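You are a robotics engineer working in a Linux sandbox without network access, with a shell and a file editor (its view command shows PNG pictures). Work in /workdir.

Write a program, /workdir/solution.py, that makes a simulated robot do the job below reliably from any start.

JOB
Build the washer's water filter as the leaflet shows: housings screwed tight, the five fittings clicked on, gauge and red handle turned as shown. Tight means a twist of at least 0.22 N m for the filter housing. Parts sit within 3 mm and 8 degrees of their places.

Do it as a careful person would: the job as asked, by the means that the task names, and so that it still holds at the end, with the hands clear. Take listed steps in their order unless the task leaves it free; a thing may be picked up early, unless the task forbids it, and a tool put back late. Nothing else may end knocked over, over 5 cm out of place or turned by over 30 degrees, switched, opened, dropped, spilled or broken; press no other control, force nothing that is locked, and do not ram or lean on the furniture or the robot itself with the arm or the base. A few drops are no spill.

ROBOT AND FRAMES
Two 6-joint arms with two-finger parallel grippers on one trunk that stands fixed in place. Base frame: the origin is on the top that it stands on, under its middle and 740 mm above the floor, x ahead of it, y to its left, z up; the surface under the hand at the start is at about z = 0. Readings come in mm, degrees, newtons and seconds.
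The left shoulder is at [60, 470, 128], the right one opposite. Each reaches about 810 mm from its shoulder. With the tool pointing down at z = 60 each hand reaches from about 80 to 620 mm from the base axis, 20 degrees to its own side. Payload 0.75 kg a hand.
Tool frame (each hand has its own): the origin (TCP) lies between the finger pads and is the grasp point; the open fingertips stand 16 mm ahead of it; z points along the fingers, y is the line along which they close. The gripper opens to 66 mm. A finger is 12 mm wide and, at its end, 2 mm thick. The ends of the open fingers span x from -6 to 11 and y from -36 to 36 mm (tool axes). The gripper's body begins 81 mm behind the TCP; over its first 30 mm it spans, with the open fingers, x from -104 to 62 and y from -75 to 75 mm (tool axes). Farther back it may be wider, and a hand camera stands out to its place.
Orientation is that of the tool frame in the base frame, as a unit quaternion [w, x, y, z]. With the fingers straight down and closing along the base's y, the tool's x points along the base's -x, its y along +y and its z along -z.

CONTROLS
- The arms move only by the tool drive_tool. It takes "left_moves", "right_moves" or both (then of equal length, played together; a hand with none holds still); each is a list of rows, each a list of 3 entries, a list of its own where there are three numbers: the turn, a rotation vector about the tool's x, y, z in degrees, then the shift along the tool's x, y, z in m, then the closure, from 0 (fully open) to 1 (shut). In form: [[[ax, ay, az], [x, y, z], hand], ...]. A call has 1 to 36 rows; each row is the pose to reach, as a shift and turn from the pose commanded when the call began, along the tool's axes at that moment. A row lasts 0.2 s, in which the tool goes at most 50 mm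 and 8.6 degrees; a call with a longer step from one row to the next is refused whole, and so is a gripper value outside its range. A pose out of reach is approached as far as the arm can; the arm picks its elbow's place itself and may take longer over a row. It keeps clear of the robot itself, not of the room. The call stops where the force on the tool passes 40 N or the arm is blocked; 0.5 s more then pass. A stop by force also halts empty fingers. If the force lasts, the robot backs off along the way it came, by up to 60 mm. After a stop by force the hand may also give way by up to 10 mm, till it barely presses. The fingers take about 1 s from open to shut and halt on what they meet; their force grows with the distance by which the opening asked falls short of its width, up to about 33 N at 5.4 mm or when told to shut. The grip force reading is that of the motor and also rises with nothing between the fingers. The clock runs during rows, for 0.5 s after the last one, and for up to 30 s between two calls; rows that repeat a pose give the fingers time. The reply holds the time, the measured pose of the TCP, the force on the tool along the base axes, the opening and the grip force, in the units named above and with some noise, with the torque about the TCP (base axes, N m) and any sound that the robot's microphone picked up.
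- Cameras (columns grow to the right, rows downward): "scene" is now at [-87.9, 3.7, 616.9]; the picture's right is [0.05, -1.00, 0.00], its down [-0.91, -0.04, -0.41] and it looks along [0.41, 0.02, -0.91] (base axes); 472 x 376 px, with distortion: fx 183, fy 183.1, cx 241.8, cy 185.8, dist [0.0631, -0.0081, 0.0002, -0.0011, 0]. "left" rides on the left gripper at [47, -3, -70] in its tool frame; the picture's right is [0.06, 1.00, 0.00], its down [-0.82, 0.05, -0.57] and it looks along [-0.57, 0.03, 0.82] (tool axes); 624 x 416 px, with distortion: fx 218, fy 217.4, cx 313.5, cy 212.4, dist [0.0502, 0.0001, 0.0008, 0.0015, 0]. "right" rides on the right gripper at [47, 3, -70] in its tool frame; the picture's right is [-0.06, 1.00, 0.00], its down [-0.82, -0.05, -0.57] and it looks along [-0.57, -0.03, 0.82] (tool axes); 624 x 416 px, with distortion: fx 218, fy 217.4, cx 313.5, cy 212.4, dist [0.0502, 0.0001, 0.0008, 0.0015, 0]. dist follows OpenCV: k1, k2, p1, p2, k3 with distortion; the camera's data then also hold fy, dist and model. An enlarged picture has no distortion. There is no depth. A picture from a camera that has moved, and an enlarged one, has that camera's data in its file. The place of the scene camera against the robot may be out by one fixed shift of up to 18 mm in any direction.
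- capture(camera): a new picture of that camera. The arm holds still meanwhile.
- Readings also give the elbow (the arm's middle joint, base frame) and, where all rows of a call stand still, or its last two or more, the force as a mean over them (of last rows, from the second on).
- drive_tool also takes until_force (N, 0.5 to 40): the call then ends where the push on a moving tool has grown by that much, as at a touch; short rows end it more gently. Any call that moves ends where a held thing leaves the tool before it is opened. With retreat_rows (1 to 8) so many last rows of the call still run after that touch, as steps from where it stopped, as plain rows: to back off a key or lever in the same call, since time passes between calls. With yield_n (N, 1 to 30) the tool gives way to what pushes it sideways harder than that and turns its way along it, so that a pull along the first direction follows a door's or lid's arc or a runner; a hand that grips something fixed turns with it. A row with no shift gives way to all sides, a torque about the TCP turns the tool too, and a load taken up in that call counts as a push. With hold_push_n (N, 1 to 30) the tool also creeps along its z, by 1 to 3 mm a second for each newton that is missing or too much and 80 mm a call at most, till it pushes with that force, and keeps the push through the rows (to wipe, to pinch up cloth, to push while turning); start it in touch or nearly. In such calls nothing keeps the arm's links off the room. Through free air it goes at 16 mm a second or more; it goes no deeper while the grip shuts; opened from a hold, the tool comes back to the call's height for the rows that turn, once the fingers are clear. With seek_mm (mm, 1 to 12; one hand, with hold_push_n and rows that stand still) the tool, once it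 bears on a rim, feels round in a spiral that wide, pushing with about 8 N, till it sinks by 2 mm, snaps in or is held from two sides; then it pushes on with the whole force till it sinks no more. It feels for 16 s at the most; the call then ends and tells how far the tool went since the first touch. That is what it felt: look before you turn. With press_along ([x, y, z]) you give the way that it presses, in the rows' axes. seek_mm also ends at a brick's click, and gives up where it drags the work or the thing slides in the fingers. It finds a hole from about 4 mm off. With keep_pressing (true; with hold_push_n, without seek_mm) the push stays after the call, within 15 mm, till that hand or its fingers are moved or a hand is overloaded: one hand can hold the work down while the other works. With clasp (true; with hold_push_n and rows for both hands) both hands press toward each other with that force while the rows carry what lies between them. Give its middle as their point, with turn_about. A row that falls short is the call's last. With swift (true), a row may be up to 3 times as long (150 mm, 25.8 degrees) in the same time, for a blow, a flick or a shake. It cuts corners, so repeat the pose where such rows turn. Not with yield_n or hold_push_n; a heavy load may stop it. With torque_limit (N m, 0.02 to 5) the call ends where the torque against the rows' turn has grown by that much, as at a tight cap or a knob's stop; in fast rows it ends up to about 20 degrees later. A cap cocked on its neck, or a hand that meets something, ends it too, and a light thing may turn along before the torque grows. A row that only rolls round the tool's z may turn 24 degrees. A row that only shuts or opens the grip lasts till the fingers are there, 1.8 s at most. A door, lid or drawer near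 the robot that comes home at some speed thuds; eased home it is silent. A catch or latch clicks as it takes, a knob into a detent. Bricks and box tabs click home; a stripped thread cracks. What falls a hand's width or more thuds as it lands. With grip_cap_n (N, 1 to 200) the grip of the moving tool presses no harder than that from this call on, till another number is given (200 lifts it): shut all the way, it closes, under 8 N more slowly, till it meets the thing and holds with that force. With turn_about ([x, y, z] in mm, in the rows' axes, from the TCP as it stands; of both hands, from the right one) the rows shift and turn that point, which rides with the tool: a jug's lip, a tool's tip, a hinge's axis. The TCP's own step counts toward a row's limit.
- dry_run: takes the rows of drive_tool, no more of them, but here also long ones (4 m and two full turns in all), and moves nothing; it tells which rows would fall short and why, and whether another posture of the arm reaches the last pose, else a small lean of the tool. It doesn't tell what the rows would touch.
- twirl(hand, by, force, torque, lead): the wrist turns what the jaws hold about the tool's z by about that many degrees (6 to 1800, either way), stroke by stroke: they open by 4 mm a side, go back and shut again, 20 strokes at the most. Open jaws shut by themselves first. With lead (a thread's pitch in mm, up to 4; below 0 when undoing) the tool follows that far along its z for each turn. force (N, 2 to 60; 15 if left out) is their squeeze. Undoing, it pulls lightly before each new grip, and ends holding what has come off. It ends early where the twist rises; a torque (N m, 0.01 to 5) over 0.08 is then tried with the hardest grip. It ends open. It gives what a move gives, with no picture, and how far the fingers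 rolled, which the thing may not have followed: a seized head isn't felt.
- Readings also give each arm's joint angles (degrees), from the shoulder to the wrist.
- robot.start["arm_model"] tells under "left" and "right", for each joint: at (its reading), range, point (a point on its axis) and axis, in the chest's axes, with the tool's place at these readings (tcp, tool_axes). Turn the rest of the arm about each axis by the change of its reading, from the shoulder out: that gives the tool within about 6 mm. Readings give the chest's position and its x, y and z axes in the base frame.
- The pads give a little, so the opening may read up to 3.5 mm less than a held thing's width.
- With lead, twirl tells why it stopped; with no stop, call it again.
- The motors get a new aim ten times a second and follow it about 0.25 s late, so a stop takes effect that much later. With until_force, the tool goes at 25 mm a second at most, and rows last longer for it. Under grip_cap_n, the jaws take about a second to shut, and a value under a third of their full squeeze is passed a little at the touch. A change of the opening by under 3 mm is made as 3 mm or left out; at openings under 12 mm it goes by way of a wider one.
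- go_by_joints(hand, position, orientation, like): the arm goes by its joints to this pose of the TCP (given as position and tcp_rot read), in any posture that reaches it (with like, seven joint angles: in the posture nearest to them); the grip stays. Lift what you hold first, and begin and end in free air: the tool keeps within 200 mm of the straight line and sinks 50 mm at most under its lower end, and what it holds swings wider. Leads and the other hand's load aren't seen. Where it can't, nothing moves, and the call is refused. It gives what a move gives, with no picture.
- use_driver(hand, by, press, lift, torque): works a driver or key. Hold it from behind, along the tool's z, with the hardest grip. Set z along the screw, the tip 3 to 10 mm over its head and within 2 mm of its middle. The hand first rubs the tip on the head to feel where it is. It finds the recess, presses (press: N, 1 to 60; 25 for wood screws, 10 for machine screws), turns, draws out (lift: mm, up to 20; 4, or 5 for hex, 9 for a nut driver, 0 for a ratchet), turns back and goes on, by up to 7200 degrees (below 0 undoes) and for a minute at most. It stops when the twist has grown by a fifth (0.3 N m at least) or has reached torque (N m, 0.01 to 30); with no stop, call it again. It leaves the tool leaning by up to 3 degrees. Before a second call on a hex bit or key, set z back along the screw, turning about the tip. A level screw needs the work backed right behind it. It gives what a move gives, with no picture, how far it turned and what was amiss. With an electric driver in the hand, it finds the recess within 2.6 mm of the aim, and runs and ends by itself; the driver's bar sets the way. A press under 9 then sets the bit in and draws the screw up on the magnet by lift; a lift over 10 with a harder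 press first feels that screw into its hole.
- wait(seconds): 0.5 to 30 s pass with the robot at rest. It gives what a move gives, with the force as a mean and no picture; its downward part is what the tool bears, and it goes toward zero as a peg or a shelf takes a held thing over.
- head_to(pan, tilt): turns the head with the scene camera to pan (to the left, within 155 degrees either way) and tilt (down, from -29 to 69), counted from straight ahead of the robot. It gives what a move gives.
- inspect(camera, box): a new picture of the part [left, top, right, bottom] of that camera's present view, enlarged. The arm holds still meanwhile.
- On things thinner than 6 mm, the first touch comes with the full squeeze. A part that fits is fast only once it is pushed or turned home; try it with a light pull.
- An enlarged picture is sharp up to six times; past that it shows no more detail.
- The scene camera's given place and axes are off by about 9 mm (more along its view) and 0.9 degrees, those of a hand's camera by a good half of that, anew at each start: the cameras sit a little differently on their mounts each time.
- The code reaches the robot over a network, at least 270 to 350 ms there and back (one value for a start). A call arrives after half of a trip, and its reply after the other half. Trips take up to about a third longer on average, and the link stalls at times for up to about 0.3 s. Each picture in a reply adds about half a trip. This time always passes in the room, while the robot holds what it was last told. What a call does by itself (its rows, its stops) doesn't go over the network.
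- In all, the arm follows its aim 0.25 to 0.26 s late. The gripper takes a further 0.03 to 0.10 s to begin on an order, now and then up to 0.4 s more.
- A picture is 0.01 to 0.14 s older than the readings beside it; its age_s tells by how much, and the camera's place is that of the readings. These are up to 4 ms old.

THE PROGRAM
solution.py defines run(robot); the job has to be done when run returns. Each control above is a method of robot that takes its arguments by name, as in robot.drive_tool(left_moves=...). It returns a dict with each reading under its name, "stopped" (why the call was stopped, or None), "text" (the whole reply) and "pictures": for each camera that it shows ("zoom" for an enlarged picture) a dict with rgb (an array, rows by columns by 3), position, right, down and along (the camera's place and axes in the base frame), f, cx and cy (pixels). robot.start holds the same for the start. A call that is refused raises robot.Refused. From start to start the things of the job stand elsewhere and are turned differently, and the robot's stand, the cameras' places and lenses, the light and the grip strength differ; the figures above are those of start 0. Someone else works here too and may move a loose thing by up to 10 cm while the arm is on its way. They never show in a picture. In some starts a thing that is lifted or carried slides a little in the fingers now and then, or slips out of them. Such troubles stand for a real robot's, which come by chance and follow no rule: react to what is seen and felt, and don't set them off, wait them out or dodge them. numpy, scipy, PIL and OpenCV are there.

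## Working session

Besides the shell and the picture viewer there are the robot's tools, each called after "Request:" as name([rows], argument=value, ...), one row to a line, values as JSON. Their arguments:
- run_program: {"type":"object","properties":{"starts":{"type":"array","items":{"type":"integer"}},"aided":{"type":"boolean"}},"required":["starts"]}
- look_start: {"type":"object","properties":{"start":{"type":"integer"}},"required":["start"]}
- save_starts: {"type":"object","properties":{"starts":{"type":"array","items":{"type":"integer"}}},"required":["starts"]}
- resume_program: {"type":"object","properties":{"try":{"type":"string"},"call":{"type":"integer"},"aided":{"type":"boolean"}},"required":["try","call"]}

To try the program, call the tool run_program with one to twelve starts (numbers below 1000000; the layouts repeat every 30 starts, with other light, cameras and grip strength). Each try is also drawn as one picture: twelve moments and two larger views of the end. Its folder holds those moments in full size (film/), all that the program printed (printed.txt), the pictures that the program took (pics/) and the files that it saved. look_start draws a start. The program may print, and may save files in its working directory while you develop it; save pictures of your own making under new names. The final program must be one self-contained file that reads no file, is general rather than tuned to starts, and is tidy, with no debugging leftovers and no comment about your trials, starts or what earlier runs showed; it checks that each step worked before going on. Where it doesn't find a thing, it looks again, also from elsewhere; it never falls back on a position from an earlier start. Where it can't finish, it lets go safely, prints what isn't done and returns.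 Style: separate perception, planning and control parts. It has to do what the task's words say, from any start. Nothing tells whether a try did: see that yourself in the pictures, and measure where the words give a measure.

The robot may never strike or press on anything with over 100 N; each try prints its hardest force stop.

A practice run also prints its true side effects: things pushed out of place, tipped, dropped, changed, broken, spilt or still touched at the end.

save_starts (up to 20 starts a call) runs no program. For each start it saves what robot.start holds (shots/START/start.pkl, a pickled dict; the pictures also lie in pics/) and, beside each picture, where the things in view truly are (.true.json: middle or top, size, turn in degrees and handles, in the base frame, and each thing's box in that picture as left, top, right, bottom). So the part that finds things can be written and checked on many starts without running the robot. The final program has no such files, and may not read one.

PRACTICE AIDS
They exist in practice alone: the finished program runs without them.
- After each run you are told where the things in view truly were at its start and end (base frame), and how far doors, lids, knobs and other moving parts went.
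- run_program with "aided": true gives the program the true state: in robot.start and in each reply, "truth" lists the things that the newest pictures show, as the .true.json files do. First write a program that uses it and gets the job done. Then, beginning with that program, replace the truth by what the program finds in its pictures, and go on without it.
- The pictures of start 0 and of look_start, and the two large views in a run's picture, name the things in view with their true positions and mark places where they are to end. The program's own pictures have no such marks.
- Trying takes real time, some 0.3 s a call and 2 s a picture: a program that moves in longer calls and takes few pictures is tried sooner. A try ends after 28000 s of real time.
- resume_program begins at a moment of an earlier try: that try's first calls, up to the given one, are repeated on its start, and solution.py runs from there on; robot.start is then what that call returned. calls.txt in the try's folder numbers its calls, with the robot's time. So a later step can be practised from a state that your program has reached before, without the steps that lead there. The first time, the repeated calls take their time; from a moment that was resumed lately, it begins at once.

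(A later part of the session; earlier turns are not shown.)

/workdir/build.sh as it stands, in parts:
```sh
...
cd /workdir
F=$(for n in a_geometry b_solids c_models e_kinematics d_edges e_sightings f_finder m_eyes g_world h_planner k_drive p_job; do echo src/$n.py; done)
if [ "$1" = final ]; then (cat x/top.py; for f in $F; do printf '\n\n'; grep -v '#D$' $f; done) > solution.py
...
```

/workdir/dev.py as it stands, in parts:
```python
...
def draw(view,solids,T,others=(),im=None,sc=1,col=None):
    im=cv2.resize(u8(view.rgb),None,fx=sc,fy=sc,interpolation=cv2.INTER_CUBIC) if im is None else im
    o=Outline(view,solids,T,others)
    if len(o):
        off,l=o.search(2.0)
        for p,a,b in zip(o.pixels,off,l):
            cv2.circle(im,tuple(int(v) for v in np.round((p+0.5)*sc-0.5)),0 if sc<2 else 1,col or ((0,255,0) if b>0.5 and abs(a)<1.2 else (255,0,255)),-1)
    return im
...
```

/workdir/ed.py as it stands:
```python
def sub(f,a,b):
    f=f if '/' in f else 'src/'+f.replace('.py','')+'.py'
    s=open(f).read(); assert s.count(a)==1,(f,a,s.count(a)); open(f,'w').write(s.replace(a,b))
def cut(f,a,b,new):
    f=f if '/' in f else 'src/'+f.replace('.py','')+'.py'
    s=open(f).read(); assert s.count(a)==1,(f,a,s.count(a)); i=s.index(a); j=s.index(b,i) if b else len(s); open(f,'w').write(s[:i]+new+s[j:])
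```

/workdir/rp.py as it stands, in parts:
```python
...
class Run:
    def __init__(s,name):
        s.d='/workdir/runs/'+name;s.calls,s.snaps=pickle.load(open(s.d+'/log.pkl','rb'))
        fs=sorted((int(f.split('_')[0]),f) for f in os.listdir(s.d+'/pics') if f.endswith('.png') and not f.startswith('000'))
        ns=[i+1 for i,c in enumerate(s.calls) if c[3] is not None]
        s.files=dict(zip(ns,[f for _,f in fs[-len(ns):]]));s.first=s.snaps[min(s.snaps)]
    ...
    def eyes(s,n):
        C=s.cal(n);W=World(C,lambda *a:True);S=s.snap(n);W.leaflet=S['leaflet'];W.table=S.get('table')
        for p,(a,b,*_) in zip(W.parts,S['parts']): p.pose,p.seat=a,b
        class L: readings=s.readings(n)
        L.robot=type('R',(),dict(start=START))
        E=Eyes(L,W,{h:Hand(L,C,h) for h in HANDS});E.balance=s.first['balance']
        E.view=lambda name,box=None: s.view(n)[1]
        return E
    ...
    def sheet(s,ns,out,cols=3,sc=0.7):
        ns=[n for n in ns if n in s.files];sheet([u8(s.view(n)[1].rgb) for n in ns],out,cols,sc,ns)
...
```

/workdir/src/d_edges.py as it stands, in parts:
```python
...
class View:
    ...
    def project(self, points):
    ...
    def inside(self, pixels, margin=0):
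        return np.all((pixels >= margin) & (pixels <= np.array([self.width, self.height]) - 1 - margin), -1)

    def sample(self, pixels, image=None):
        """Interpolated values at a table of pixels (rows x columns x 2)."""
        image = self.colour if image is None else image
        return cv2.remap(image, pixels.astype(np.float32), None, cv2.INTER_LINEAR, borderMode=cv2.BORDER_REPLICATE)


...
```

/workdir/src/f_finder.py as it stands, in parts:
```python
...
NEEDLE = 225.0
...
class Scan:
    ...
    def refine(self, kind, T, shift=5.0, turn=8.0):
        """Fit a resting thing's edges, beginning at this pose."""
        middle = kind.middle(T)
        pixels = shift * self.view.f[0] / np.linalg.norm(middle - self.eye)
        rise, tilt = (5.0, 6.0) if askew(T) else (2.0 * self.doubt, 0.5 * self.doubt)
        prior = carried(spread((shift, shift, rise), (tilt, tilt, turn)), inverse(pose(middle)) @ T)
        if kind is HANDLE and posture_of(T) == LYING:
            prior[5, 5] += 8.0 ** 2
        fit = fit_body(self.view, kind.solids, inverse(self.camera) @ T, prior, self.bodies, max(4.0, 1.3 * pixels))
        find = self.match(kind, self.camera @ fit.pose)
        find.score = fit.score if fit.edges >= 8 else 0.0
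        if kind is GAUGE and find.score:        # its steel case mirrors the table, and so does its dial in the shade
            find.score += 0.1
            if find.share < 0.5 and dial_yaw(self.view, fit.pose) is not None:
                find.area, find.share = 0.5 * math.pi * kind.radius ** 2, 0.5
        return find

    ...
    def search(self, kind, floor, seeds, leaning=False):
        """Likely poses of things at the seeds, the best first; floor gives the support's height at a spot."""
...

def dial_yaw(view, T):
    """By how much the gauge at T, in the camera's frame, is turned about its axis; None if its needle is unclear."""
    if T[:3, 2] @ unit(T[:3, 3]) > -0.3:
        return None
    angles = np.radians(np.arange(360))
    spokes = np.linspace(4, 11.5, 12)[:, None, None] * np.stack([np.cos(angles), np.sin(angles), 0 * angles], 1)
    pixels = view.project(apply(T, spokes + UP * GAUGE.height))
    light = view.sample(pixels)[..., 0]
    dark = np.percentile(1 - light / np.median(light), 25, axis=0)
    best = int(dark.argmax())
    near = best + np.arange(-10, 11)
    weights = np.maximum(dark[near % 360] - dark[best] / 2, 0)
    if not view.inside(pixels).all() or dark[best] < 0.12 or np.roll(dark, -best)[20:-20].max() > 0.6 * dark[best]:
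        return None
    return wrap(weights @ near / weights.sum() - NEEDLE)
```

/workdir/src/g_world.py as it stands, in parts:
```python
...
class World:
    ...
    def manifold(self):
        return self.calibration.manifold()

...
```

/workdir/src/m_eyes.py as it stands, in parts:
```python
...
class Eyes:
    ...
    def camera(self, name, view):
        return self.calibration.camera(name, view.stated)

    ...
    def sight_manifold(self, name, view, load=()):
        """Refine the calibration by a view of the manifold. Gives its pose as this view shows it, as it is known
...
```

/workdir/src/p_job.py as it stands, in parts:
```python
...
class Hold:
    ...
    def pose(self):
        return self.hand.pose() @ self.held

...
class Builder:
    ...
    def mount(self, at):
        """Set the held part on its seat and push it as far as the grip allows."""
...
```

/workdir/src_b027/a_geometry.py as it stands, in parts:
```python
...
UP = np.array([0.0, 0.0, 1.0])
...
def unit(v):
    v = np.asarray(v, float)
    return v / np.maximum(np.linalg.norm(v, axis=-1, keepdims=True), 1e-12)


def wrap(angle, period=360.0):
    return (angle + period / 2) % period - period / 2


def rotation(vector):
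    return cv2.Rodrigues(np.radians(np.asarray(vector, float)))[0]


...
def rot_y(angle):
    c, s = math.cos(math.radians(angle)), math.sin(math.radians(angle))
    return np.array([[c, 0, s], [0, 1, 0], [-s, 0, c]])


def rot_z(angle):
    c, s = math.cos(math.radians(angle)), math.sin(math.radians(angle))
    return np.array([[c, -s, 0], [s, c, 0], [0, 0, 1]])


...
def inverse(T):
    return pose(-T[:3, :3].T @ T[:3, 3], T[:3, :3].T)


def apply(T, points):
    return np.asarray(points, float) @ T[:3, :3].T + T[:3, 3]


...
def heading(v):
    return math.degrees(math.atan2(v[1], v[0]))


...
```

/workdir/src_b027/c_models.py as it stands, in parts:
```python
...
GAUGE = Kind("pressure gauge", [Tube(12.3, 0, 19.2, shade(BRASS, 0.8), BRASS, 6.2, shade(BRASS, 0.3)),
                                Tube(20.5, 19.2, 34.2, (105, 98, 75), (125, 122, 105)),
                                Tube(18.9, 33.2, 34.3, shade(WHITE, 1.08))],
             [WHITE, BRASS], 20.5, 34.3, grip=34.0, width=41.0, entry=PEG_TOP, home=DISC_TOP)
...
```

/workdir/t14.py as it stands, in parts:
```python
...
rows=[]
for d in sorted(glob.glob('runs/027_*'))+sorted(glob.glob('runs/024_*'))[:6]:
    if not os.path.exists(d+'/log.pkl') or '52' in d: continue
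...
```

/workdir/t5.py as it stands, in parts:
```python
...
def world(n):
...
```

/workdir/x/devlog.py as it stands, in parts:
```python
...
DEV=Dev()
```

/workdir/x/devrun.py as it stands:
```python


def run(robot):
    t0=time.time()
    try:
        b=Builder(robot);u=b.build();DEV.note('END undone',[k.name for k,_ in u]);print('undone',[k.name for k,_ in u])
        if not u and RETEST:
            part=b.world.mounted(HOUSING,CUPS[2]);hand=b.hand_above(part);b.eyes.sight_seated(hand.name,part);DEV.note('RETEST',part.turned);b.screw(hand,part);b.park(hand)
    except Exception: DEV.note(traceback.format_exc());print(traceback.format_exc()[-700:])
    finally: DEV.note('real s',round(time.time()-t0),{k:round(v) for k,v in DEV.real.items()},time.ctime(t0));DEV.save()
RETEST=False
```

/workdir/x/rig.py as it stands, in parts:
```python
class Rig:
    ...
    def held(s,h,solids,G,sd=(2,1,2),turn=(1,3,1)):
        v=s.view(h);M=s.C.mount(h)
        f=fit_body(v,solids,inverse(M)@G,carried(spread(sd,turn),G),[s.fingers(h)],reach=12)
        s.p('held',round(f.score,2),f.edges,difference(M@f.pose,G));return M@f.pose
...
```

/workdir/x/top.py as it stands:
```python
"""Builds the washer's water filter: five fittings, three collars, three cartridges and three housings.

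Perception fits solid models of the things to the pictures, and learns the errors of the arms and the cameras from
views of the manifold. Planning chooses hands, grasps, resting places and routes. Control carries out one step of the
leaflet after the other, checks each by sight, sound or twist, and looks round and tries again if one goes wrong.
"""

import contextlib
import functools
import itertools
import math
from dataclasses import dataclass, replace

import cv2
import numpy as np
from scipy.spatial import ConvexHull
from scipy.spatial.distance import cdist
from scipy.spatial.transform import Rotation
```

```bash
cd /workdir; for r in 033_start59:carbon 033_start52:sediment 033_start73:carbon; do d=${r%:*}; k=${r#*:}; echo "#### $r"; awk -v k="== $k" 'index($0,"==")&&on{exit} index($0,k){on=1} on' runs/$d/log.txt | grep -E "push|seated|miss|held|TROUBLE" | tail -42 | cut -c1-165; done
```

```text
#### 033_start59:carbon
1381     held 0.83 178 [-0.37  0.24 -0.29  0.11  0.41  0.  ] g [ 1.34  0.6  79.76]
1383     held 0.77 161 [ 0.07  0.16  0.06  0.12 -0.04 -0.  ] g [ 1.16  0.62 79.71]
1383     miss [ 1.38  1.17 15.69 -0.07 -0.02 -0.12]
1385     held 0.76 155 [ 0.03 -0.01 -0.09 -0.04 -0.   -0.  ] g [ 1.16  0.59 79.79]
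1385     miss [-0.4   2.07  7.33 -0.03 -0.05  0.3 ]
1391     push 0.0 height 70.7 off [0.43 0.71] F [1.9, 2.3, 4.0] Tz 0.03 w 34.1 32.8
1392     push 0.0 height 67.1 off [-0.06  0.03] F [1.0, 2.7, 3.4] Tz -0.01 w 34.1 33.2
1393     push 0.0 height 64.4 off [-0.36  0.05] F [1.7, 2.4, 3.2] Tz -0.01 w 34.1 32.9
1394     push 0.0 height 62.0 off [-0.07  0.27] F [2.5, 3.9, 3.6] Tz 0.02 w 34.1 32.8
1395     push 0.0 height 59.7 off [-0.28  0.19] F [3.1, 3.6, 3.9] Tz -0.01 w 34.1 33.1
1396     push 0.0 height 58.6 off [-0.38  0.1 ] F [1.0, 3.1, 4.6] Tz 0.03 w 34.1 33.0
1397     push 0.0 height 57.0 off [-0.27  0.  ] F [1.2, 0.0, 3.0] Tz 0.04 w 34.1 32.9
1398     push 0.0 height 54.7 off [-0.47 -0.18] F [1.8, 3.4, 3.7] Tz 0.01 w 34.1 33.3
1399     push 0.0 height 51.9 off [-0.58  0.03] F [2.5, 1.1, 3.6] Tz 0.0 w 34.1 33.3
1400     push 0.0 height 49.5 off [-0.59  0.15] F [2.2, 4.4, 10.8] Tz 0.0 w 34.1 33.2
1401     push 0.0 height 49.4 off [-0.49  0.46] F [2.1, 6.6, 15.2] Tz 0.04 w 34.1 32.6
1402     push 4.0 height 49.1 off [-0.2   0.66] F [3.2, 6.3, 16.5] Tz 0.11 w 34.1 32.4
1403     push 8.0 height 46.8 off [-0.3   0.29] F [3.5, 8.3, 17.3] Tz 0.0 w 34.1 33.3
1404     push 8.0 height 46.3 off [-0.6  -0.02] F [2.1, 7.3, 17.1] Tz 0.01 w 34.1 33.0
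1405     push 12.0 height 45.1 off [-0.7  -0.19] F [1.9, 1.3, 15.4] Tz 0.01 w 34.1 32.8
1406     push 12.0 height 44.4 off [-0.79 -0.39] F [3.3, 6.6, 18.0] Tz -0.03 w 34.1 33.1
1407     push 16.0 height 41.4 off [-1.28 -1.26] F [2.1, 7.7, 22.1] Tz 0.05 w 34.1 33.0
1408     push 16.0 height 40.7 off [-1.38 -1.76] F [0.4, 2.7, 21.0] Tz -0.03 w 34.1 32.9
1409     push 20.0 height 35.9 off [-1.47 -1.93] F [0.0, 0.8, 19.8] Tz 0.04 w 33.8 33.1
1410     push 20.0 height 34.2 off [-1.47 -1.83] F [-0.2, 2.7, 23.3] Tz 0.02 w 33.8 32.8
1414     seated 0.73 68 [-0.05 -0.59  0.95  2.03 -1.84 -0.  ] -0.08 TRUE xy [-1.5  1.1] z [34.0, 129.0] yaw -6 tilt 3 mani [256.0, -66.0] 93.0
#### 033_start52:sediment
 825     held 0.71 173 [-0.77  0.16  0.65  0.23  0.23  0.  ] g [ 4.12  0.32 79.68]
 827     held 0.69 142 [-0.61 -0.01 -0.06 -0.02  0.4  -0.  ] g [ 4.73  0.31 79.74]
 827     miss [-1.1  -2.05 17.41  0.02  0.34 -0.07]
 829     held 0.7 138 [-0.19  0.   -0.16  0.02  0.16  0.  ] g [ 4.92  0.31 79.9 ]
 829     miss [-1.74 -0.52  4.75 -0.    0.6  -0.43]
 832     push 0.0 height 67.4 off [0.2  0.42] F [1.4, 2.2, 5.0] Tz -0.03 w 33.7 33.4
 833     push 0.0 height 64.0 off [-0.18 -0.18] F [0.7, 1.1, 4.7] Tz -0.02 w 33.7 32.2
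 834     push 0.0 height 61.6 off [-0.13  0.28] F [2.1, 2.1, 5.9] Tz -0.03 w 33.7 32.6
 835     push 0.0 height 59.1 off [-0.2   0.47] F [1.2, 2.1, 5.7] Tz -0.02 w 33.7 32.9
 836     push 0.0 height 57.1 off [-0.38  0.27] F [1.5, 1.8, 5.3] Tz 0.0 w 33.7 33.3
 837     push 0.0 height 54.3 off [-0.45  0.16] F [1.0, 1.6, 5.2] Tz 0.02 w 33.7 33.5
 838     push 0.0 height 51.9 off [-0.43  0.06] F [1.3, 2.2, 5.6] Tz -0.01 w 33.7 32.0
 839     push 0.0 height 50.3 off [-0.7   0.54] F [1.4, 0.4, 11.9] Tz -0.05 w 33.7 33.2
 840     push 0.0 height 50.1 off [-0.37  1.01] F [1.9, 3.0, 14.4] Tz -0.05 w 33.7 33.0
 841     push 4.0 height 48.8 off [-0.06  1.03] F [1.8, 4.2, 13.6] Tz 0.02 w 33.7 32.9
 842     push 4.0 height 47.5 off [-0.25  0.63] F [2.0, 5.2, 15.5] Tz 0.01 w 33.7 32.9
 843     push 4.0 height 46.7 off [-0.54  0.63] F [2.2, 4.7, 15.5] Tz -0.03 w 33.7 33.2
 844     push 8.0 height 45.4 off [-0.63  0.54] F [0.7, 1.9, 13.9] Tz 0.07 w 33.7 33.4
 845     push 8.0 height 44.5 off [-0.85 -0.26] F [2.7, 4.2, 16.5] Tz 0.09 w 33.5 33.1
 846     push 12.0 height 41.5 off [-1.75 -1.63] F [2.1, 4.7, 18.1] Tz 0.02 w 33.5 32.9
 847     push 12.0 height 38.1 off [-2.13 -1.94] F [1.9, 2.6, 18.2] Tz -0.02 w 33.5 33.4
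 848     push 12.0 height 35.1 off [-1.99 -1.75] F [-0.1, 2.1, 19.3] Tz -0.01 w 33.5 32.5
 849     push 12.0 height 34.0 off [-1.79 -1.45] F [-2.0, -2.2, 19.7] Tz -0.04 w 33.5 33.0
 853     seated 0.61 53 [-0.4   0.81 -0.94 -0.03 -2.33  0.  ] -0.03 TRUE xy [-1.   1.1] z [34.0, 128.0] yaw 94 tilt 4 mani [244.0, -104.0] 78.0
#### 033_start73:carbon
1354    !! drive_tool stopped in row 6 (right hand): the held thing left the tool; the commanded pose is now the measured one None
1354 TROUBLE stopped in row 6 (right hand): the held thing left the tool; the commanded pose is now the measured one
1377     held 0.73 137 [-0.49  1.51  0.07  0.01  0.06  0.03] g [56.38 -0.32 53.78]
1381     held 0.66 126 [ 0.04 -0.08  0.03 -0.15 -0.06 -0.01] g [56.29 -0.3  53.82]
1400     held 0.79 189 [-0.34 -0.31 -0.36  0.05 -0.16 -0.  ] g [ 2.63  0.18 81.99]
1402     held 0.81 176 [ 0.03  0.09 -0.16  0.09 -0.05  0.  ] g [ 2.71  0.14 82.15]
1402     miss [ 2.9   1.48 17.17  0.56 -0.56  0.07]
1404     held 0.83 179 [ 0.1   0.02  0.22 -0.02 -0.03 -0.  ] g [ 2.8   0.19 81.93]
1404     miss [ 0.94  2.3   4.9   0.31 -0.39  0.07]
1407     push 0.0 height 70.1 off [ 0.15 -0.12] F [9.0, 20.2, 4.9] Tz 0.05 w 33.2 29.0
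1408     push 0.0 height 69.7 off [0.34 0.17] F [6.6, 12.7, 2.0] Tz 0.01 w 33.2 28.9
1409     push 4.0 height 64.7 off [-0.17 -0.86] F [1.6, 5.7, -1.5] Tz 0.02 w 33.2 29.7
1410     push 4.0 height 60.5 off [ 0.11 -0.68] F [7.9, 17.9, 3.8] Tz 0.03 w 33.2 29.4
1411     push 4.0 height 56.3 off [-0.2 -0.6] F [7.0, 18.4, 3.9] Tz 0.03 w 33.2 29.2
1412     push 4.0 height 52.7 off [ 0.08 -0.42] F [8.2, 17.9, 3.9] Tz 0.05 w 33.2 28.9
1413     push 4.0 height 50.3 off [-0.03 -0.54] F [7.8, 19.0, 7.7] Tz -0.02 w 33.2 29.2
1414     push 4.0 height 50.3 off [-0.13 -0.73] F [8.3, 18.7, 7.9] Tz 0.03 w 33.2 28.8
1415     push 8.0 height 50.2 off [-0.13 -0.73] F [7.1, 16.5, 9.1] Tz -0.01 w 33.2 28.7
1416     push 12.0 height 50.1 off [-0.24 -0.83] F [8.5, 20.1, 14.1] Tz 0.0 w 33.2 29.1
1417     push 16.0 height 50.0 off [-0.43 -0.93] F [3.2, 9.3, 8.6] Tz -0.07 w 33.2 29.2
1418     push 20.0 height 44.1 off [-1.54 -3.55] F [1.3, 8.1, 6.3] Tz -0.02 w 33.2 28.8
1419     push 20.0 height 40.6 off [-2.24 -3.27] F [-3.3, -3.3, 6.5] Tz -0.05 w 33.2 29.1
1420     push 20.0 height 38.0 off [-1.85 -2.98] F [-6.7, -10.8, 6.0] Tz -0.01 w 33.2 29.0
1421     push 20.0 height 34.4 off [-1.48 -2.01] F [-1.1, 1.8, 12.1] Tz -0.01 w 33.2 28.8
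1425     seated 0.86 99 [ 0.29  0.25  0.3  -1.59  1.59 -0.  ] 0.04 TRUE xy [ 0.5 -1. ] z [34.0, 128.0] yaw 44 tilt 3 mani [251.0, 2.0] -91.0
```

```bash
cd /workdir; awk -v k="== pressure" 'index($0,"==")&&on{exit} index($0,k){on=1} on' runs/033_start70/log.txt | grep -vE "settle|lowered" | tail -32 | cut -c1-175; echo; W=170 ./lg 033_start66 1030 1125 'settle|manifold|lowered|push'; echo; grep -h "seated" runs/0{24,27,33}_start*/log.txt | grep -E "z \[38.0, 7[23].0\]" | sed -E 's/.*seated ([0-9.]+) ([0-9]+) \[(.*)\] .* TRUE.*yaw (-?[0-9]+) tilt.*/\3 | \4/' | awk '{printf "%s/%s ", $6, $NF}'
```

```text
 632 == pressure gauge (66.0, -36.0)
 640  move pressure gauge right lean 0 cost 5.7 -> None
 642     part [(1347, 0.78, 0.54)] [-0.35 -0.19  0.7   0.01  0.1  -0.  ] err [ 3.1 -0.1  1.5] tilt 0/0
 645     part [(1212, 0.7, 0.51)] [-0.14  0.06 -0.84  0.07  0.02 -0.03] err [3.  0.  0.6] tilt 0/0
 648   gripped F [-0.4, -0.5, 11.5] Tz 0.02 w 39.1 33.3
 650     held 0.59 117 [-0.4   0.67  0.16  0.07 -0.03  0.  ] g [ 0.09 -0.04 32.71]
 653     manifold right 0.65 183 px 4 [-1.12 -1.34  0.2  -0.09  0.19 -0.02]
 653     held 0.41 77 [ 0.02  0.05  0.74  0.22  0.13 -0.  ] g [ 0.06 -0.09 31.98]
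 653     miss [-0.14  2.15 17.86  0.34  0.03  2.49]
 655     manifold right 0.6 164 px 3 [-0.61 -0.53  0.37 -0.06  0.22  0.07]
 655     held 0.41 77 [ 0.08 -0.04  0.59  0.23  0.12 -0.  ] g [ 0.14 -0.13 31.39]
 655     miss [-1.12 -0.47  3.24 -0.06  0.27  1.15]
 658     push 0.0 height 52.8 off [ 0.2  -0.52] F [0.1, 1.0, 5.9] Tz 0.02 w 39.1 32.7
 659     push 0.0 height 51.2 off [0.21 0.39] F [0.1, 4.4, 5.4] Tz 0.03 w 39.1 33.1
 660     push 0.0 height 48.8 off [-0.09  0.39] F [-0.8, 4.7, 4.5] Tz -0.01 w 39.1 32.8
 661     push 0.0 height 46.4 off [-0.19  0.7 ] F [-0.4, 6.4, 5.6] Tz 0.03 w 39.1 32.9
 662     push 0.0 height 43.6 off [-0.09  0.81] F [-0.1, 5.4, 4.1] Tz 0.01 w 39.1 33.5
 663     push 0.0 height 41.1 off [-0.39  1.02] F [2.3, 9.4, 9.7] Tz 0.0 w 39.1 32.6
 664     push 0.0 height 40.7 off [-0.4   1.11] F [2.7, 17.7, 14.4] Tz -0.01 w 39.1 33.2
 665     push 4.0 height 40.4 off [-0.1   0.81] F [2.8, 11.7, 15.4] Tz -0.06 w 39.1 33.2
 666     push 8.0 height 40.4 off [-0.19  0.72] F [-0.9, 0.7, 14.5] Tz -0.02 w 39.1 33.1
 667    !! drive_tool None snap
 667     push 12.0 height 39.7 off [-0.39  1.22] F [4.4, 17.7, 22.9] Tz -0.03 w 39.1 33.3
 671     manifold right 0.67 193 px 6 [-0.3  -0.35  0.25 -0.07  0.13 -0.01]
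 671     seated 0.35 55 [ 0.01  0.04  3.51 -0.22 -0.15  0.  ] -0.07 TRUE xy [-0.3 -0.2] z [38.0, 72.0] yaw -5 tilt 0 mani [155.0, 10.0] 82.0

1031     part [(523, 0.56, 0.74)] [-0.25  0.19 -2.69 -0.03  0.02  0.01] err [ 1.8  2.2 -0.6] tilt 0/0
1034     part [(540, 0.61, 0.71)] [-0.09 -0.3  -0.16 -0.04 -0.12  0.04] err [ 2.1  2.2 -0.8] tilt 0/0
1038   gripped F [-0.1, -0.4, 8.2] Tz 0.0 w 3.5 33.9
1040     held 0.9 201 [-0.3  -0.1   0.01  0.34 -0.28  0.04] g [ 3.39 24.84 18.95]
1042     held 0.88 197 [ 0.02  0.    0.03  0.18  0.05 -0.01] g [ 3.37 24.85 18.92]
1042     miss [ 1.28 -1.01 19.44  0.05 -0.28  0.27]
1044     held 0.89 199 [-0.02 -0.02  0.01 -0.04  0.04  0.  ] g [ 3.39 24.82 18.91]
1044     miss [-0.23 -1.54  5.81  0.21  0.25 -0.08]
1055     seated 0.94 110 [0.18 0.98 1.06 4.22 1.49 0.16] 0.28 TRUE xy [-0.6  0. ] z [34.0, 43.0] yaw 179 tilt 0 mani [206.0, -45.0] -84.0
1055 == sediment cartridge (-88.0, 28.0)
1057  move sediment cartridge right lean 0 cost 7.0 -> None
1060     part [(1739, 0.74, 0.77)] [-3.95  0.63  0.23 -0.11  0.52 -0.91] err [ 0.5  3.1 -0.8] tilt 0/0
1063     part [(1925, 0.71, 0.69)] [-0.57  0.06 -0.79  0.02  0.33 -0.47] err [ 0.2  3.1 -1.6] tilt 0/0
1066   gripped F [0.5, -3.5, 5.0] Tz -0.05 w 33.0 32.9
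1068     held 0.72 183 [-1.15 -0.49  0.53  0.26  0.35  0.  ] g [ 1.81 -0.16 79.24]
1068 TROUBLE there is no free way for the arm
1074   put down at [  60. -150.    0.] 0
1078     held 0.74 186 [-0.6  -0.09 -0.   -0.01  0.39 -0.  ] g [ 1.32 -0.52 79.24]
1086     part [(1869, 0.81, 0.6)] [-0.44  0.86 -0.16  0.22  0.53 -0.  ] err [ 1.4  1.1 -0.2] tilt 0/0
1100  move sediment cartridge right lean 0 cost 4.3 -> None
1103     part [(1863, 0.81, 0.64)] [ 0.17 -1.52  1.09 -0.65  0.07  2.26] err [ 1.6  1.5 -0.6] tilt 0/0
1106     part [(2117, 0.78, 0.6)] [ 0.51 -0.27  0.01 -0.2  -0.11  0.65] err [ 1.2  1.3 -0.6] tilt 0/0
1109   gripped F [-0.9, -0.7, 7.7] Tz -0.01 w 34.1 32.9
1111     held 0.77 194 [ 0.28 -0.31 -0.06 -0.33 -0.15  0.  ] g [ 1.66  0.3  79.6 ]
1114     held 0.61 139 [-0.14 -0.22  0.17 -0.18  0.07 -0.  ] g [ 1.39  0.28 79.44]
1114     miss [ 0.02 -2.33 23.26  0.03 -0.09  0.06]
1116     held 0.59 133 [ 0.06  0.1   0.01  0.06 -0.04  0.  ] g [ 1.51  0.29 79.43]
1116     miss [-0.33 -0.16  4.05  0.14 -0.22  0.1 ]

0.13/0 -1.02/-1 0.21/-1 -0.12/0 0.33/0 -1.09/-1 -0.19/-1 0.57/0 0.44/1 0.43/0 0.21/0 1.09/1 -0.22/0 0.1/0 0.42/0 1.58/-1 -0.94/0 0.21/0 -0.36/0 -0.48/3 0.31/-1 0.13/-1 -0.46/0 -1.76/1 0.51/0 -0.02/0 -0.07/0 0.23/0 -0.03/0 0./-5 0.53/0 0.65/0 2.04/0 0.57/0 
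```

```bash
cd /workdir; cp -r src src_b033; python3 - <<'E'
from ed import *
cut('f_finder','def dial_yaw(view, T):',None,'''def dial_yaw(view, T):
    """By how much the gauge at T, in the camera's frame, is turned about its axis; None if its needle is unclear."""

    def pixels(points):
        return view.project(apply(T, points + UP * GAUGE.height))

    angles, line = np.radians(np.arange(360)), np.arange(-3, 3.1, 0.2)
    spokes = np.linspace(4, 11.5, 12)[:, None, None] * np.stack([np.cos(angles), np.sin(angles), 0 * angles], 1)
    if T[:3, 2] @ unit(T[:3, 3]) > -0.3 or not view.inside(pixels(spokes)).all():
        return None
    middles = np.stack(np.meshgrid(line, line, 0), -1).reshape(-1, 1, 3)
    disc = np.concatenate([radius * unit(spokes[0, ::30]) for radius in (0.8, 1.5, 2.1)])
    hub = middles[view.sample(pixels(middles + disc))[..., 0].mean(1).argmin()]
    light = view.sample(pixels(hub + spokes))[..., 0]
    dark = np.percentile(1 - light / np.median(light), 25, axis=0)
    best = int(dark.argmax())
    near = best + np.arange(-10, 11)
    weights = np.maximum(dark[near % 360] - dark[best] / 2, 0)
    if dark[best] < 0.12 or np.roll(dark, -best)[20:-20].max() > 0.6 * dark[best]:
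        return None
    return wrap(weights @ near / weights.sum() - NEEDLE)
''')
E
cat > t16.py <<'E'
# old and new needle reading on the last held view and the seated view
from rp import *
new=dial_yaw
s=open('src_b033/f_finder.py').read();g={};exec(s[s.index('def dial_yaw'):],globals(),g);old=g['dial_yaw']
DEV.note=lambda *a:None
seen=[]
def both(view,T):
    a,b=old(view,T),new(view,T);seen.append((a,b,view,T));return a
globals()['dial_yaw']=both
import dev;dev.dial_yaw=both
f=lambda x:'  -  ' if x is None else '%5.1f'%x
rows=[];ims=[]
for d in sorted(glob.glob('runs/033_*'))+sorted(glob.glob('runs/027_*'))+sorted(glob.glob('runs/024_*')):
    if not os.path.exists(d+'/log.pkl'): continue
    R=Run(d[5:]);cur=False;held=None
    for l in open(d+'/log.txt'):
        if '==' in l: cur='gauge' in l
        if not cur: continue
        m=re.search(r'(\d+) +held (\S+) .* g \[(.*?)\]',l)
        if m: held=(int(m[1]),float(m[2]),np.array(m[3].split(),float))
        m=re.search(r'(\d+) +seated .*TRUE .* yaw (\S+) tilt',l)
        if m and held:
            n=int(m[1]);nxt=min([k for k in R.snaps if k>=n],default=None)
            if nxt is None: continue
            E=R.eyes(n)
            for p,(a,b,*_) in zip(E.world.parts,R.snaps[nxt]['parts']): p.pose,p.seat=a,b
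            p=next((p for p in E.world.parts if p.kind is GAUGE and p.seat is not None),None)
            if p is None: continue
            name,view=R.view(n);M=E.sight_manifold(name,view);T=inverse(E.camera(name,view))@M@p.seat
            E=R.eyes(held[0]);name,hv=R.view(held[0]);H=E.hands[name];Rh=rot_y(180)
            # the held pose as logged, turned as the seat is
            tool=H.pose();yaw=heading((inverse(tool)@E.world.manifold())[:3,0]);G=pose(held[2],rot_z(yaw)@rotation([180,0,0]))
            Th=inverse(E.calibration.mount(name))@G;a,b=old(hv,Th),new(hv,Th)
            print(d[5:],'true',m[2].rjust(3),'| seated old',f(old(view,T)),'new',f(new(view,T)),'| held',held[1],'old',f(a),'new',f(b),'new-old',f(None if a is None or b is None else b-a))
            if '70' in d or int(m[2])==3: ims+=[draw(hv,GAUGE.solids,Th,sc=3)[450:1050,640:1240],draw(view,GAUGE.solids,T,sc=3)[350:950,640:1240]]
sheet(ims,'v/a.png',4,0.8)
E
python3 t16.py
```

```text
033_start52 true   0 | seated old   0.4 new  -0.5 | held 0.39 old   0.3 new   0.3 new-old   0.0
033_start59 true   1 | seated old   0.5 new  -0.3 | held 0.47 old   0.3 new   1.3 new-old   1.1
033_start65 true   0 | seated old   0.9 new   0.1 | held 0.65 old  -1.1 new  -0.3 new-old   0.8
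033_start66 true   0 | seated old  -0.6 new   0.3 | held 0.45 old  -0.1 new   1.6 new-old   1.7
033_start67 true   0 | seated old  -1.1 new  -0.3 | held 0.5 old   0.4 new   0.4 new-old   0.0
033_start68 true   0 | seated old   0.7 new  -0.1 | held 0.65 old  -1.2 new   0.4 new-old   1.7
033_start69 true   0 | seated old   1.2 new   0.3 | held 0.45 old   1.2 new   0.4 new-old  -0.8
033_start70 true  -5 | seated old  -3.8 new  -4.7 | held 0.41 old   5.3 new  -3.1 new-old  -8.4
033_start71 true   0 | seated old   1.0 new   0.1 | held 0.55 old  -0.2 new   0.6 new-old   0.8
033_start72 true   0 | seated old   1.9 new   0.3 | held 0.5 old  -0.4 new  -0.4 new-old   0.0
033_start73 true   0 | seated old   0.3 new   0.3 | held 0.39 old  -0.9 new  -0.8 new-old   0.1
033_start74 true   0 | seated old   0.5 new   0.4 | held 0.59 old  -0.7 new   0.9 new-old   1.7
027_start25 true   0 | seated old   1.0 new   0.2 | held 0.45 old  -0.8 new   0.1 new-old   0.9
027_start50 true   0 | seated old  -0.1 new   0.7 | held 0.55 old   0.5 new   0.5 new-old   0.0
027_start51 true   0 | seated old   0.2 new   0.2 | held 0.66 old   0.4 new  -0.5 new-old  -0.9
027_start53 true  -1 | seated old   1.0 new  -0.6 | held 0.38 old   0.6 new  -0.3 new-old  -0.8
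027_start54 true   0 | seated old   1.0 new   1.0 | held 0.42 old   0.1 new   0.1 new-old   0.0
027_start55 true   0 | seated old   0.4 new  -0.3 | held 0.69 old  -1.0 new   0.7 new-old   1.7
027_start56 true   0 | seated old   0.3 new  -0.5 | held 0.61 old   0.8 new  -0.0 new-old  -0.8
027_start57 true   3 | seated old   3.2 new   3.4 | held 0.51 old  -2.7 new   3.4 new-old   6.0
027_start58 true  -1 | seated old  -0.1 new  -0.0 | held 0.42 old   1.5 new  -0.1 new-old  -1.6
027_start64 true  -1 | seated old   0.7 new  -0.1 | held 0.64 old   0.2 new   0.2 new-old   0.0
024_start38 true   0 | seated old  -0.1 new   0.7 | held 0.49 old  -2.1 new   1.3 new-old   3.4
024_start39 true  -1 | seated old   0.3 new  -0.5 | held 0.48 old  -0.7 new  -0.7 new-old   0.0
024_start43 true  -1 | seated old  -0.2 new  -0.2 | held 0.41 old  -2.3 new  -2.3 new-old  -0.1
024_start44 true   0 | seated old  -0.4 new  -0.4 | held 0.64 old  -0.5 new  -0.5 new-old   0.0
024_start45 true   0 | seated old   0.8 new   0.8 | held 0.72 old   0.7 new  -0.8 new-old  -1.5
024_start46 true  -1 | seated old   0.7 new  -1.9 | held 0.48 old   0.7 new  -0.2 new-old  -0.8
024_start47 true  -1 | seated old  -1.8 new   0.7 | held 0.5 old  -0.3 new   0.5 new-old   0.8
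024_start49 true   0 | seated old   0.5 new   1.4 | held 0.59 old  -1.0 new  -0.1 new-old   0.9
024_start60 true   1 | seated old   0.8 new   0.8 | held 0.41 old   0.8 new   0.8 new-old   0.0
024_start61 true   0 | seated old   1.1 new   0.2 | held 0.49 old   0.0 new   0.9 new-old   0.9
024_start62 true   0 | seated old   0.8 new   0.8 | held 0.54 old  -1.3 new   0.4 new-old   1.7
024_start63 true   1 | seated old   1.9 new   1.2 | held 0.41 old  -0.6 new   1.6 new-old   2.3
```

```bash
cd /workdir && ls && ls src && wc -l src/* && cat build.sh
```

```text
__pycache__
armdata.pkl
armdata.py
armlook.py
ba.py
build.sh
caltest.py
cartcheck.py
cz.py
dev.py
e1.py
ed.py
endcheck.py
expo.py
finalcheck.py
fitfinger.py
fitmani.py
fitmani2.py
fitmani3.py
fitparts.py
lg
lint.py
mem.py
mem2.py
mk.sh
mont.py
pics
rp.py
runs
seated.pkl
sheet.py
shots
solution.py
src
src_b020
src_b021
src_b025
src_b027
src_b033
src_old
st.py
start0
stiff.py
strip.py
t1.py
t10.py
t11.py
t12.py
t13.py
t14.py
t15.py
t16.py
t2.py
t3.py
t4.py
t5.py
t6.py
t7.py
t8.py
t9.py
tight.py
tv.py
v
x
a_geometry.py
b_solids.py
c_models.py
d_edges.py
e_kinematics.py
e_sightings.py
f_finder.py
g_world.py
h_planner.py
k_drive.py
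m_eyes.py
p_job.py
    82 src/a_geometry.py
   116 src/b_solids.py
   147 src/c_models.py
   206 src/d_edges.py
    75 src/e_kinematics.py
    96 src/e_sightings.py
   231 src/f_finder.py
   165 src/g_world.py
   261 src/h_planner.py
   201 src/k_drive.py
   216 src/m_eyes.py
   518 src/p_job.py
  2314 total
#!/bin/bash
# ./build.sh [final | extra-file]
cd /workdir
F=$(for n in a_geometry b_solids c_models e_kinematics d_edges e_sightings f_finder m_eyes g_world h_planner k_drive p_job; do echo src/$n.py; done)
if [ "$1" = final ]; then (cat x/top.py; for f in $F; do printf '\n\n'; grep -v '#D$' $f; done) > solution.py
else (cat x/top.py x/devlog.py; for f in $F; do printf '\n\n'; cat $f; done; cat ${1:-x/devrun.py}) > solution.py; fi
python3 -m py_compile solution.py && wc -l solution.py
```

```bash
cd /workdir && cat src/k_drive.py
```

```text
# ======================================================================================
# Control: moving one hand accurately with soft, sticky joints
# ======================================================================================

JOINT_STIFFNESS = np.array([43.0, 265.0, 227.0, 10.0, 37.0, 12.0])      # N m per radian


def joint_sag(q):
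    """How far beyond its command each joint hangs, in the middle of its friction band."""
    return gravity_load(q) * [0, 1.27, 0.35, 0.6, 0.4, 0]


def joint_friction(q):
    """Half the width of each joint's friction band."""
    return np.array([0.2, 0.35, 0.55, 0.12, 0.25, 0.3]) + np.abs(gravity_load(q)) * [0, 0.65, 0, 0, 0, 0]


class Halted(Trouble):
    """The robot ended a move early."""


class Link:
    """The connection to the robot, with its latest readings and the sounds heard."""

    def __init__(self, robot):
        self.robot, self.readings, self.sounds = robot, robot.start, []

    def call(self, control, **arguments):
        try:
            reply = getattr(self.robot, control)(**arguments)
        except self.robot.Refused as refusal:
            raise Trouble(f"{control} was refused: {refusal}") from None
        if "left_position" in reply:
            self.readings = reply
        if reply.get("heard"):
            self.sounds.append(str(reply["heard"]))
        DEV.record(control, arguments, reply)  #D
        return reply


class Hand:
    """Drives one arm in true poses: the calibration, the joints' sag and their friction are allowed for."""

    def __init__(self, link, calibration, name):
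        self.link, self.calibration, self.name = link, calibration, name
        self.arm = calibration.arms[name]
        self.command, self.opening, self.in_step = self.joints(), OPEN_WIDTH, False
        self.way, self.trim = np.zeros(6), np.zeros(6)

    def reading(self, key):
        return self.link.readings[f"{self.name}_{key}"]

    def joints(self):
        q = self.arm.joints(tool_reading(self.link.readings, self.name))
        return np.delete(self.reading("joint angles"), 2) if q is None else q

    def pose(self):
        return self.calibration.true_tool(self.name, tool_reading(self.link.readings, self.name))

    def goal(self, T):
        q = self.calibration.read_joints(self.name, T)
        if self.arm.slack(q) < -6:
            raise Trouble("a pose is out of reach")
        return q

    def moves(self, steps):
        """The rows for steps [shift, turn] from the commanded pose, along the tool's axes."""
        closure = 1 - self.opening / OPEN_WIDTH
        return {self.name + "_moves": [[step[3:].tolist(), (step[:3] / 1000).tolist(), closure] for step in steps]}

    def reaches(self, T):
        """Ask the robot whether it would let the hand get to a pose and a little beyond."""
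        q = self.calibration.read_joints(self.name, shifted(T, -3 * UP)) + [0, 0, 1, 0, 0, 0]
        path = [*np.linspace(self.command, high_posture(q), 17)[1:], *np.linspace(high_posture(q), q, 13)[1:]]
        steps = [np.zeros(6)]
        for q in path:
            step = difference(self.arm.tool(q), self.arm.tool(self.command))
            twin = step - np.concatenate([np.zeros(3), 360 * unit(step[3:])])
            steps.append(min(step, twin, key=lambda option: np.linalg.norm(option - steps[-1])))
        return "fall short" not in self.link.call("dry_run", **self.moves(steps[1:]))["text"]

    def rows(self, steps, **options):
        reply = self.link.call("drive_tool", **self.moves(steps), **options)
        if reply["stopped"] or "out of reach" in reply["text"]:
            self.command, self.in_step = self.joints(), False
            raise Halted(reply["stopped"] or "a pose was out of reach")

    def send(self, corners, stride=35.0, turn=8.0):
        """Play joint commands from the present one through the corners, in steps that fit into rows."""
        commands = [self.command]
        for corner in corners:
            count = 1
            while True:
                line = np.linspace(commands[-1], corner, count + 1)
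                poses = [self.arm.tool(q) for q in line]
                moves = np.array([difference(b, a) for a, b in zip(poses, poses[1:])]).reshape(-1, 2, 3)
                excess = (np.linalg.norm(moves, axis=2) / [stride, turn]).max()
                if excess <= 1:
                    break
                count = max(count + 1, int(count * excess))
            commands += list(line[1:])
        size = min(36, int(165 / turn))
        for first in range(1, len(commands), size):
            chunk, origin = commands[first:first + size], self.arm.tool(self.command)
            self.rows([difference(self.arm.tool(q), origin) for q in chunk])
            self.command = chunk[-1]

    def resync(self):
        """Make the robot's commanded pose known again; the hand must be in free air."""
        command = self.joints() - joint_sag(self.joints())
        T = self.arm.tool(command)
        x, y, z, w = Rotation.from_matrix(T[:3, :3]).as_quat()
        self.link.call("go_by_joints", hand=self.name, position=T[:3, 3].tolist(), orientation=[w, x, y, z],
                       like=np.insert(command, 2, 0.0).tolist())
        self.command, self.in_step = command, True

    def aim(self, q):
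        """The command that holds the joints at q, each at the point of moving on in its way."""
        return q - joint_sag(q) + self.way * joint_friction(q) + self.trim

    def head_for(self, travel):
        self.way, self.trim = np.sign(travel) * (np.abs(travel) > 0.1), np.zeros(6)

    def follow(self, corners):
        """Pass through corners in joint space, pausing at each so that it isn't cut."""
        commands = []
        for before, q in zip([self.joints()] + corners, corners):
            self.head_for(q - before)
            commands += [self.aim(before), self.aim(q), self.aim(q)]
        self.send(commands[:-1])
        if corners and np.abs(self.joints() - corners[-1]).max() > 4:
            self.in_step = False
            raise Trouble("the arm did not arrive")

    def line(self, T, stride=12.0):
        """Go straight to a pose nearby."""
        start = self.pose()
        step = difference(T, start)
        shares = np.linspace(0, 1, 2 + int(np.linalg.norm(step[:3]) / stride))
        path = [self.goal(nudged(start, share * step)) for share in shares]
        commands = []
        for before, q in zip(path, path[1:]):
            self.head_for((q - before) * len(path))
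            commands += [self.aim(q)] if commands else [self.aim(before), self.aim(q)]
        self.send(commands)

    def settle(self, T, onward, tolerance=0.7):
        """Come to rest just at T, each joint arriving in the way in which it goes on towards the onward pose."""
        goal = self.goal(T)
        travel = (self.goal(onward) - goal) / np.linalg.norm((onward - T)[:3, 3])
        self.way, self.trim = np.where(travel < 0, -1.0, 1.0), np.zeros(6)
        run_up = self.way * np.maximum(5 * np.abs(travel), [0.3, 0.4, 0.5, 0.5, 0.5, 0.7])
        for _ in range(5):
            end = self.aim(goal)
            back = end - run_up - 2 * self.way * joint_friction(goal)
            self.send([back, back, end - run_up, end - run_up / 2, end])
            miss = goal - self.joints()
            error = (self.pose() - T)[:3, 3]
            DEV.note("      settle", error, miss)  #D
            if np.linalg.norm(error * [1, 1, 0.3]) < tolerance and np.abs(miss).max() < 1.0:
                break
            self.trim += 0.5 * np.clip(miss, -1.5, 1.5)

    def advance(self, T, push=0.0, stride=3.0):
        """Go on from where the hand settled, pressing down with so many newtons where it is held up."""
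        q = self.goal(T)
        torques = np.degrees(self.arm.jacobian(q)[2]) * -push / 1000
        self.send([self.aim(q) + np.degrees(torques / JOINT_STIFFNESS)], stride)

    def grip(self, opening):
        self.opening = opening
        self.send([self.command])
        return self.reading("width")

    def withdraw(self, opening, offset):
        """Stop pressing, set the fingers and move away."""
        if self.in_step:
            self.head_for(np.zeros(6))
            self.send([self.aim(self.joints())])
        if opening != self.opening:
            self.grip(opening)
        if self.in_step:
            self.line(shifted(self.pose(), offset))
        else:
            self.back_off(np.linalg.norm(offset))

    def vertical(self, height):
        up = self.pose()[:3, :3].T @ UP
        return [np.concatenate([up * z, np.zeros(3)]) for z in np.linspace(0, height, 2 + int(abs(height) / 12))[1:]]

    def back_off(self, height):
        """Rise without knowing the commanded pose."""
        with contextlib.suppress(Halted):
            self.rows(self.vertical(height))
        self.resync()

    def touch_down(self):
        """Go straight down until something is touched."""
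        self.in_step = False
        with contextlib.suppress(Halted):
            self.rows(self.vertical(-min(self.pose()[2, 3], 400)), until_force=8)
```

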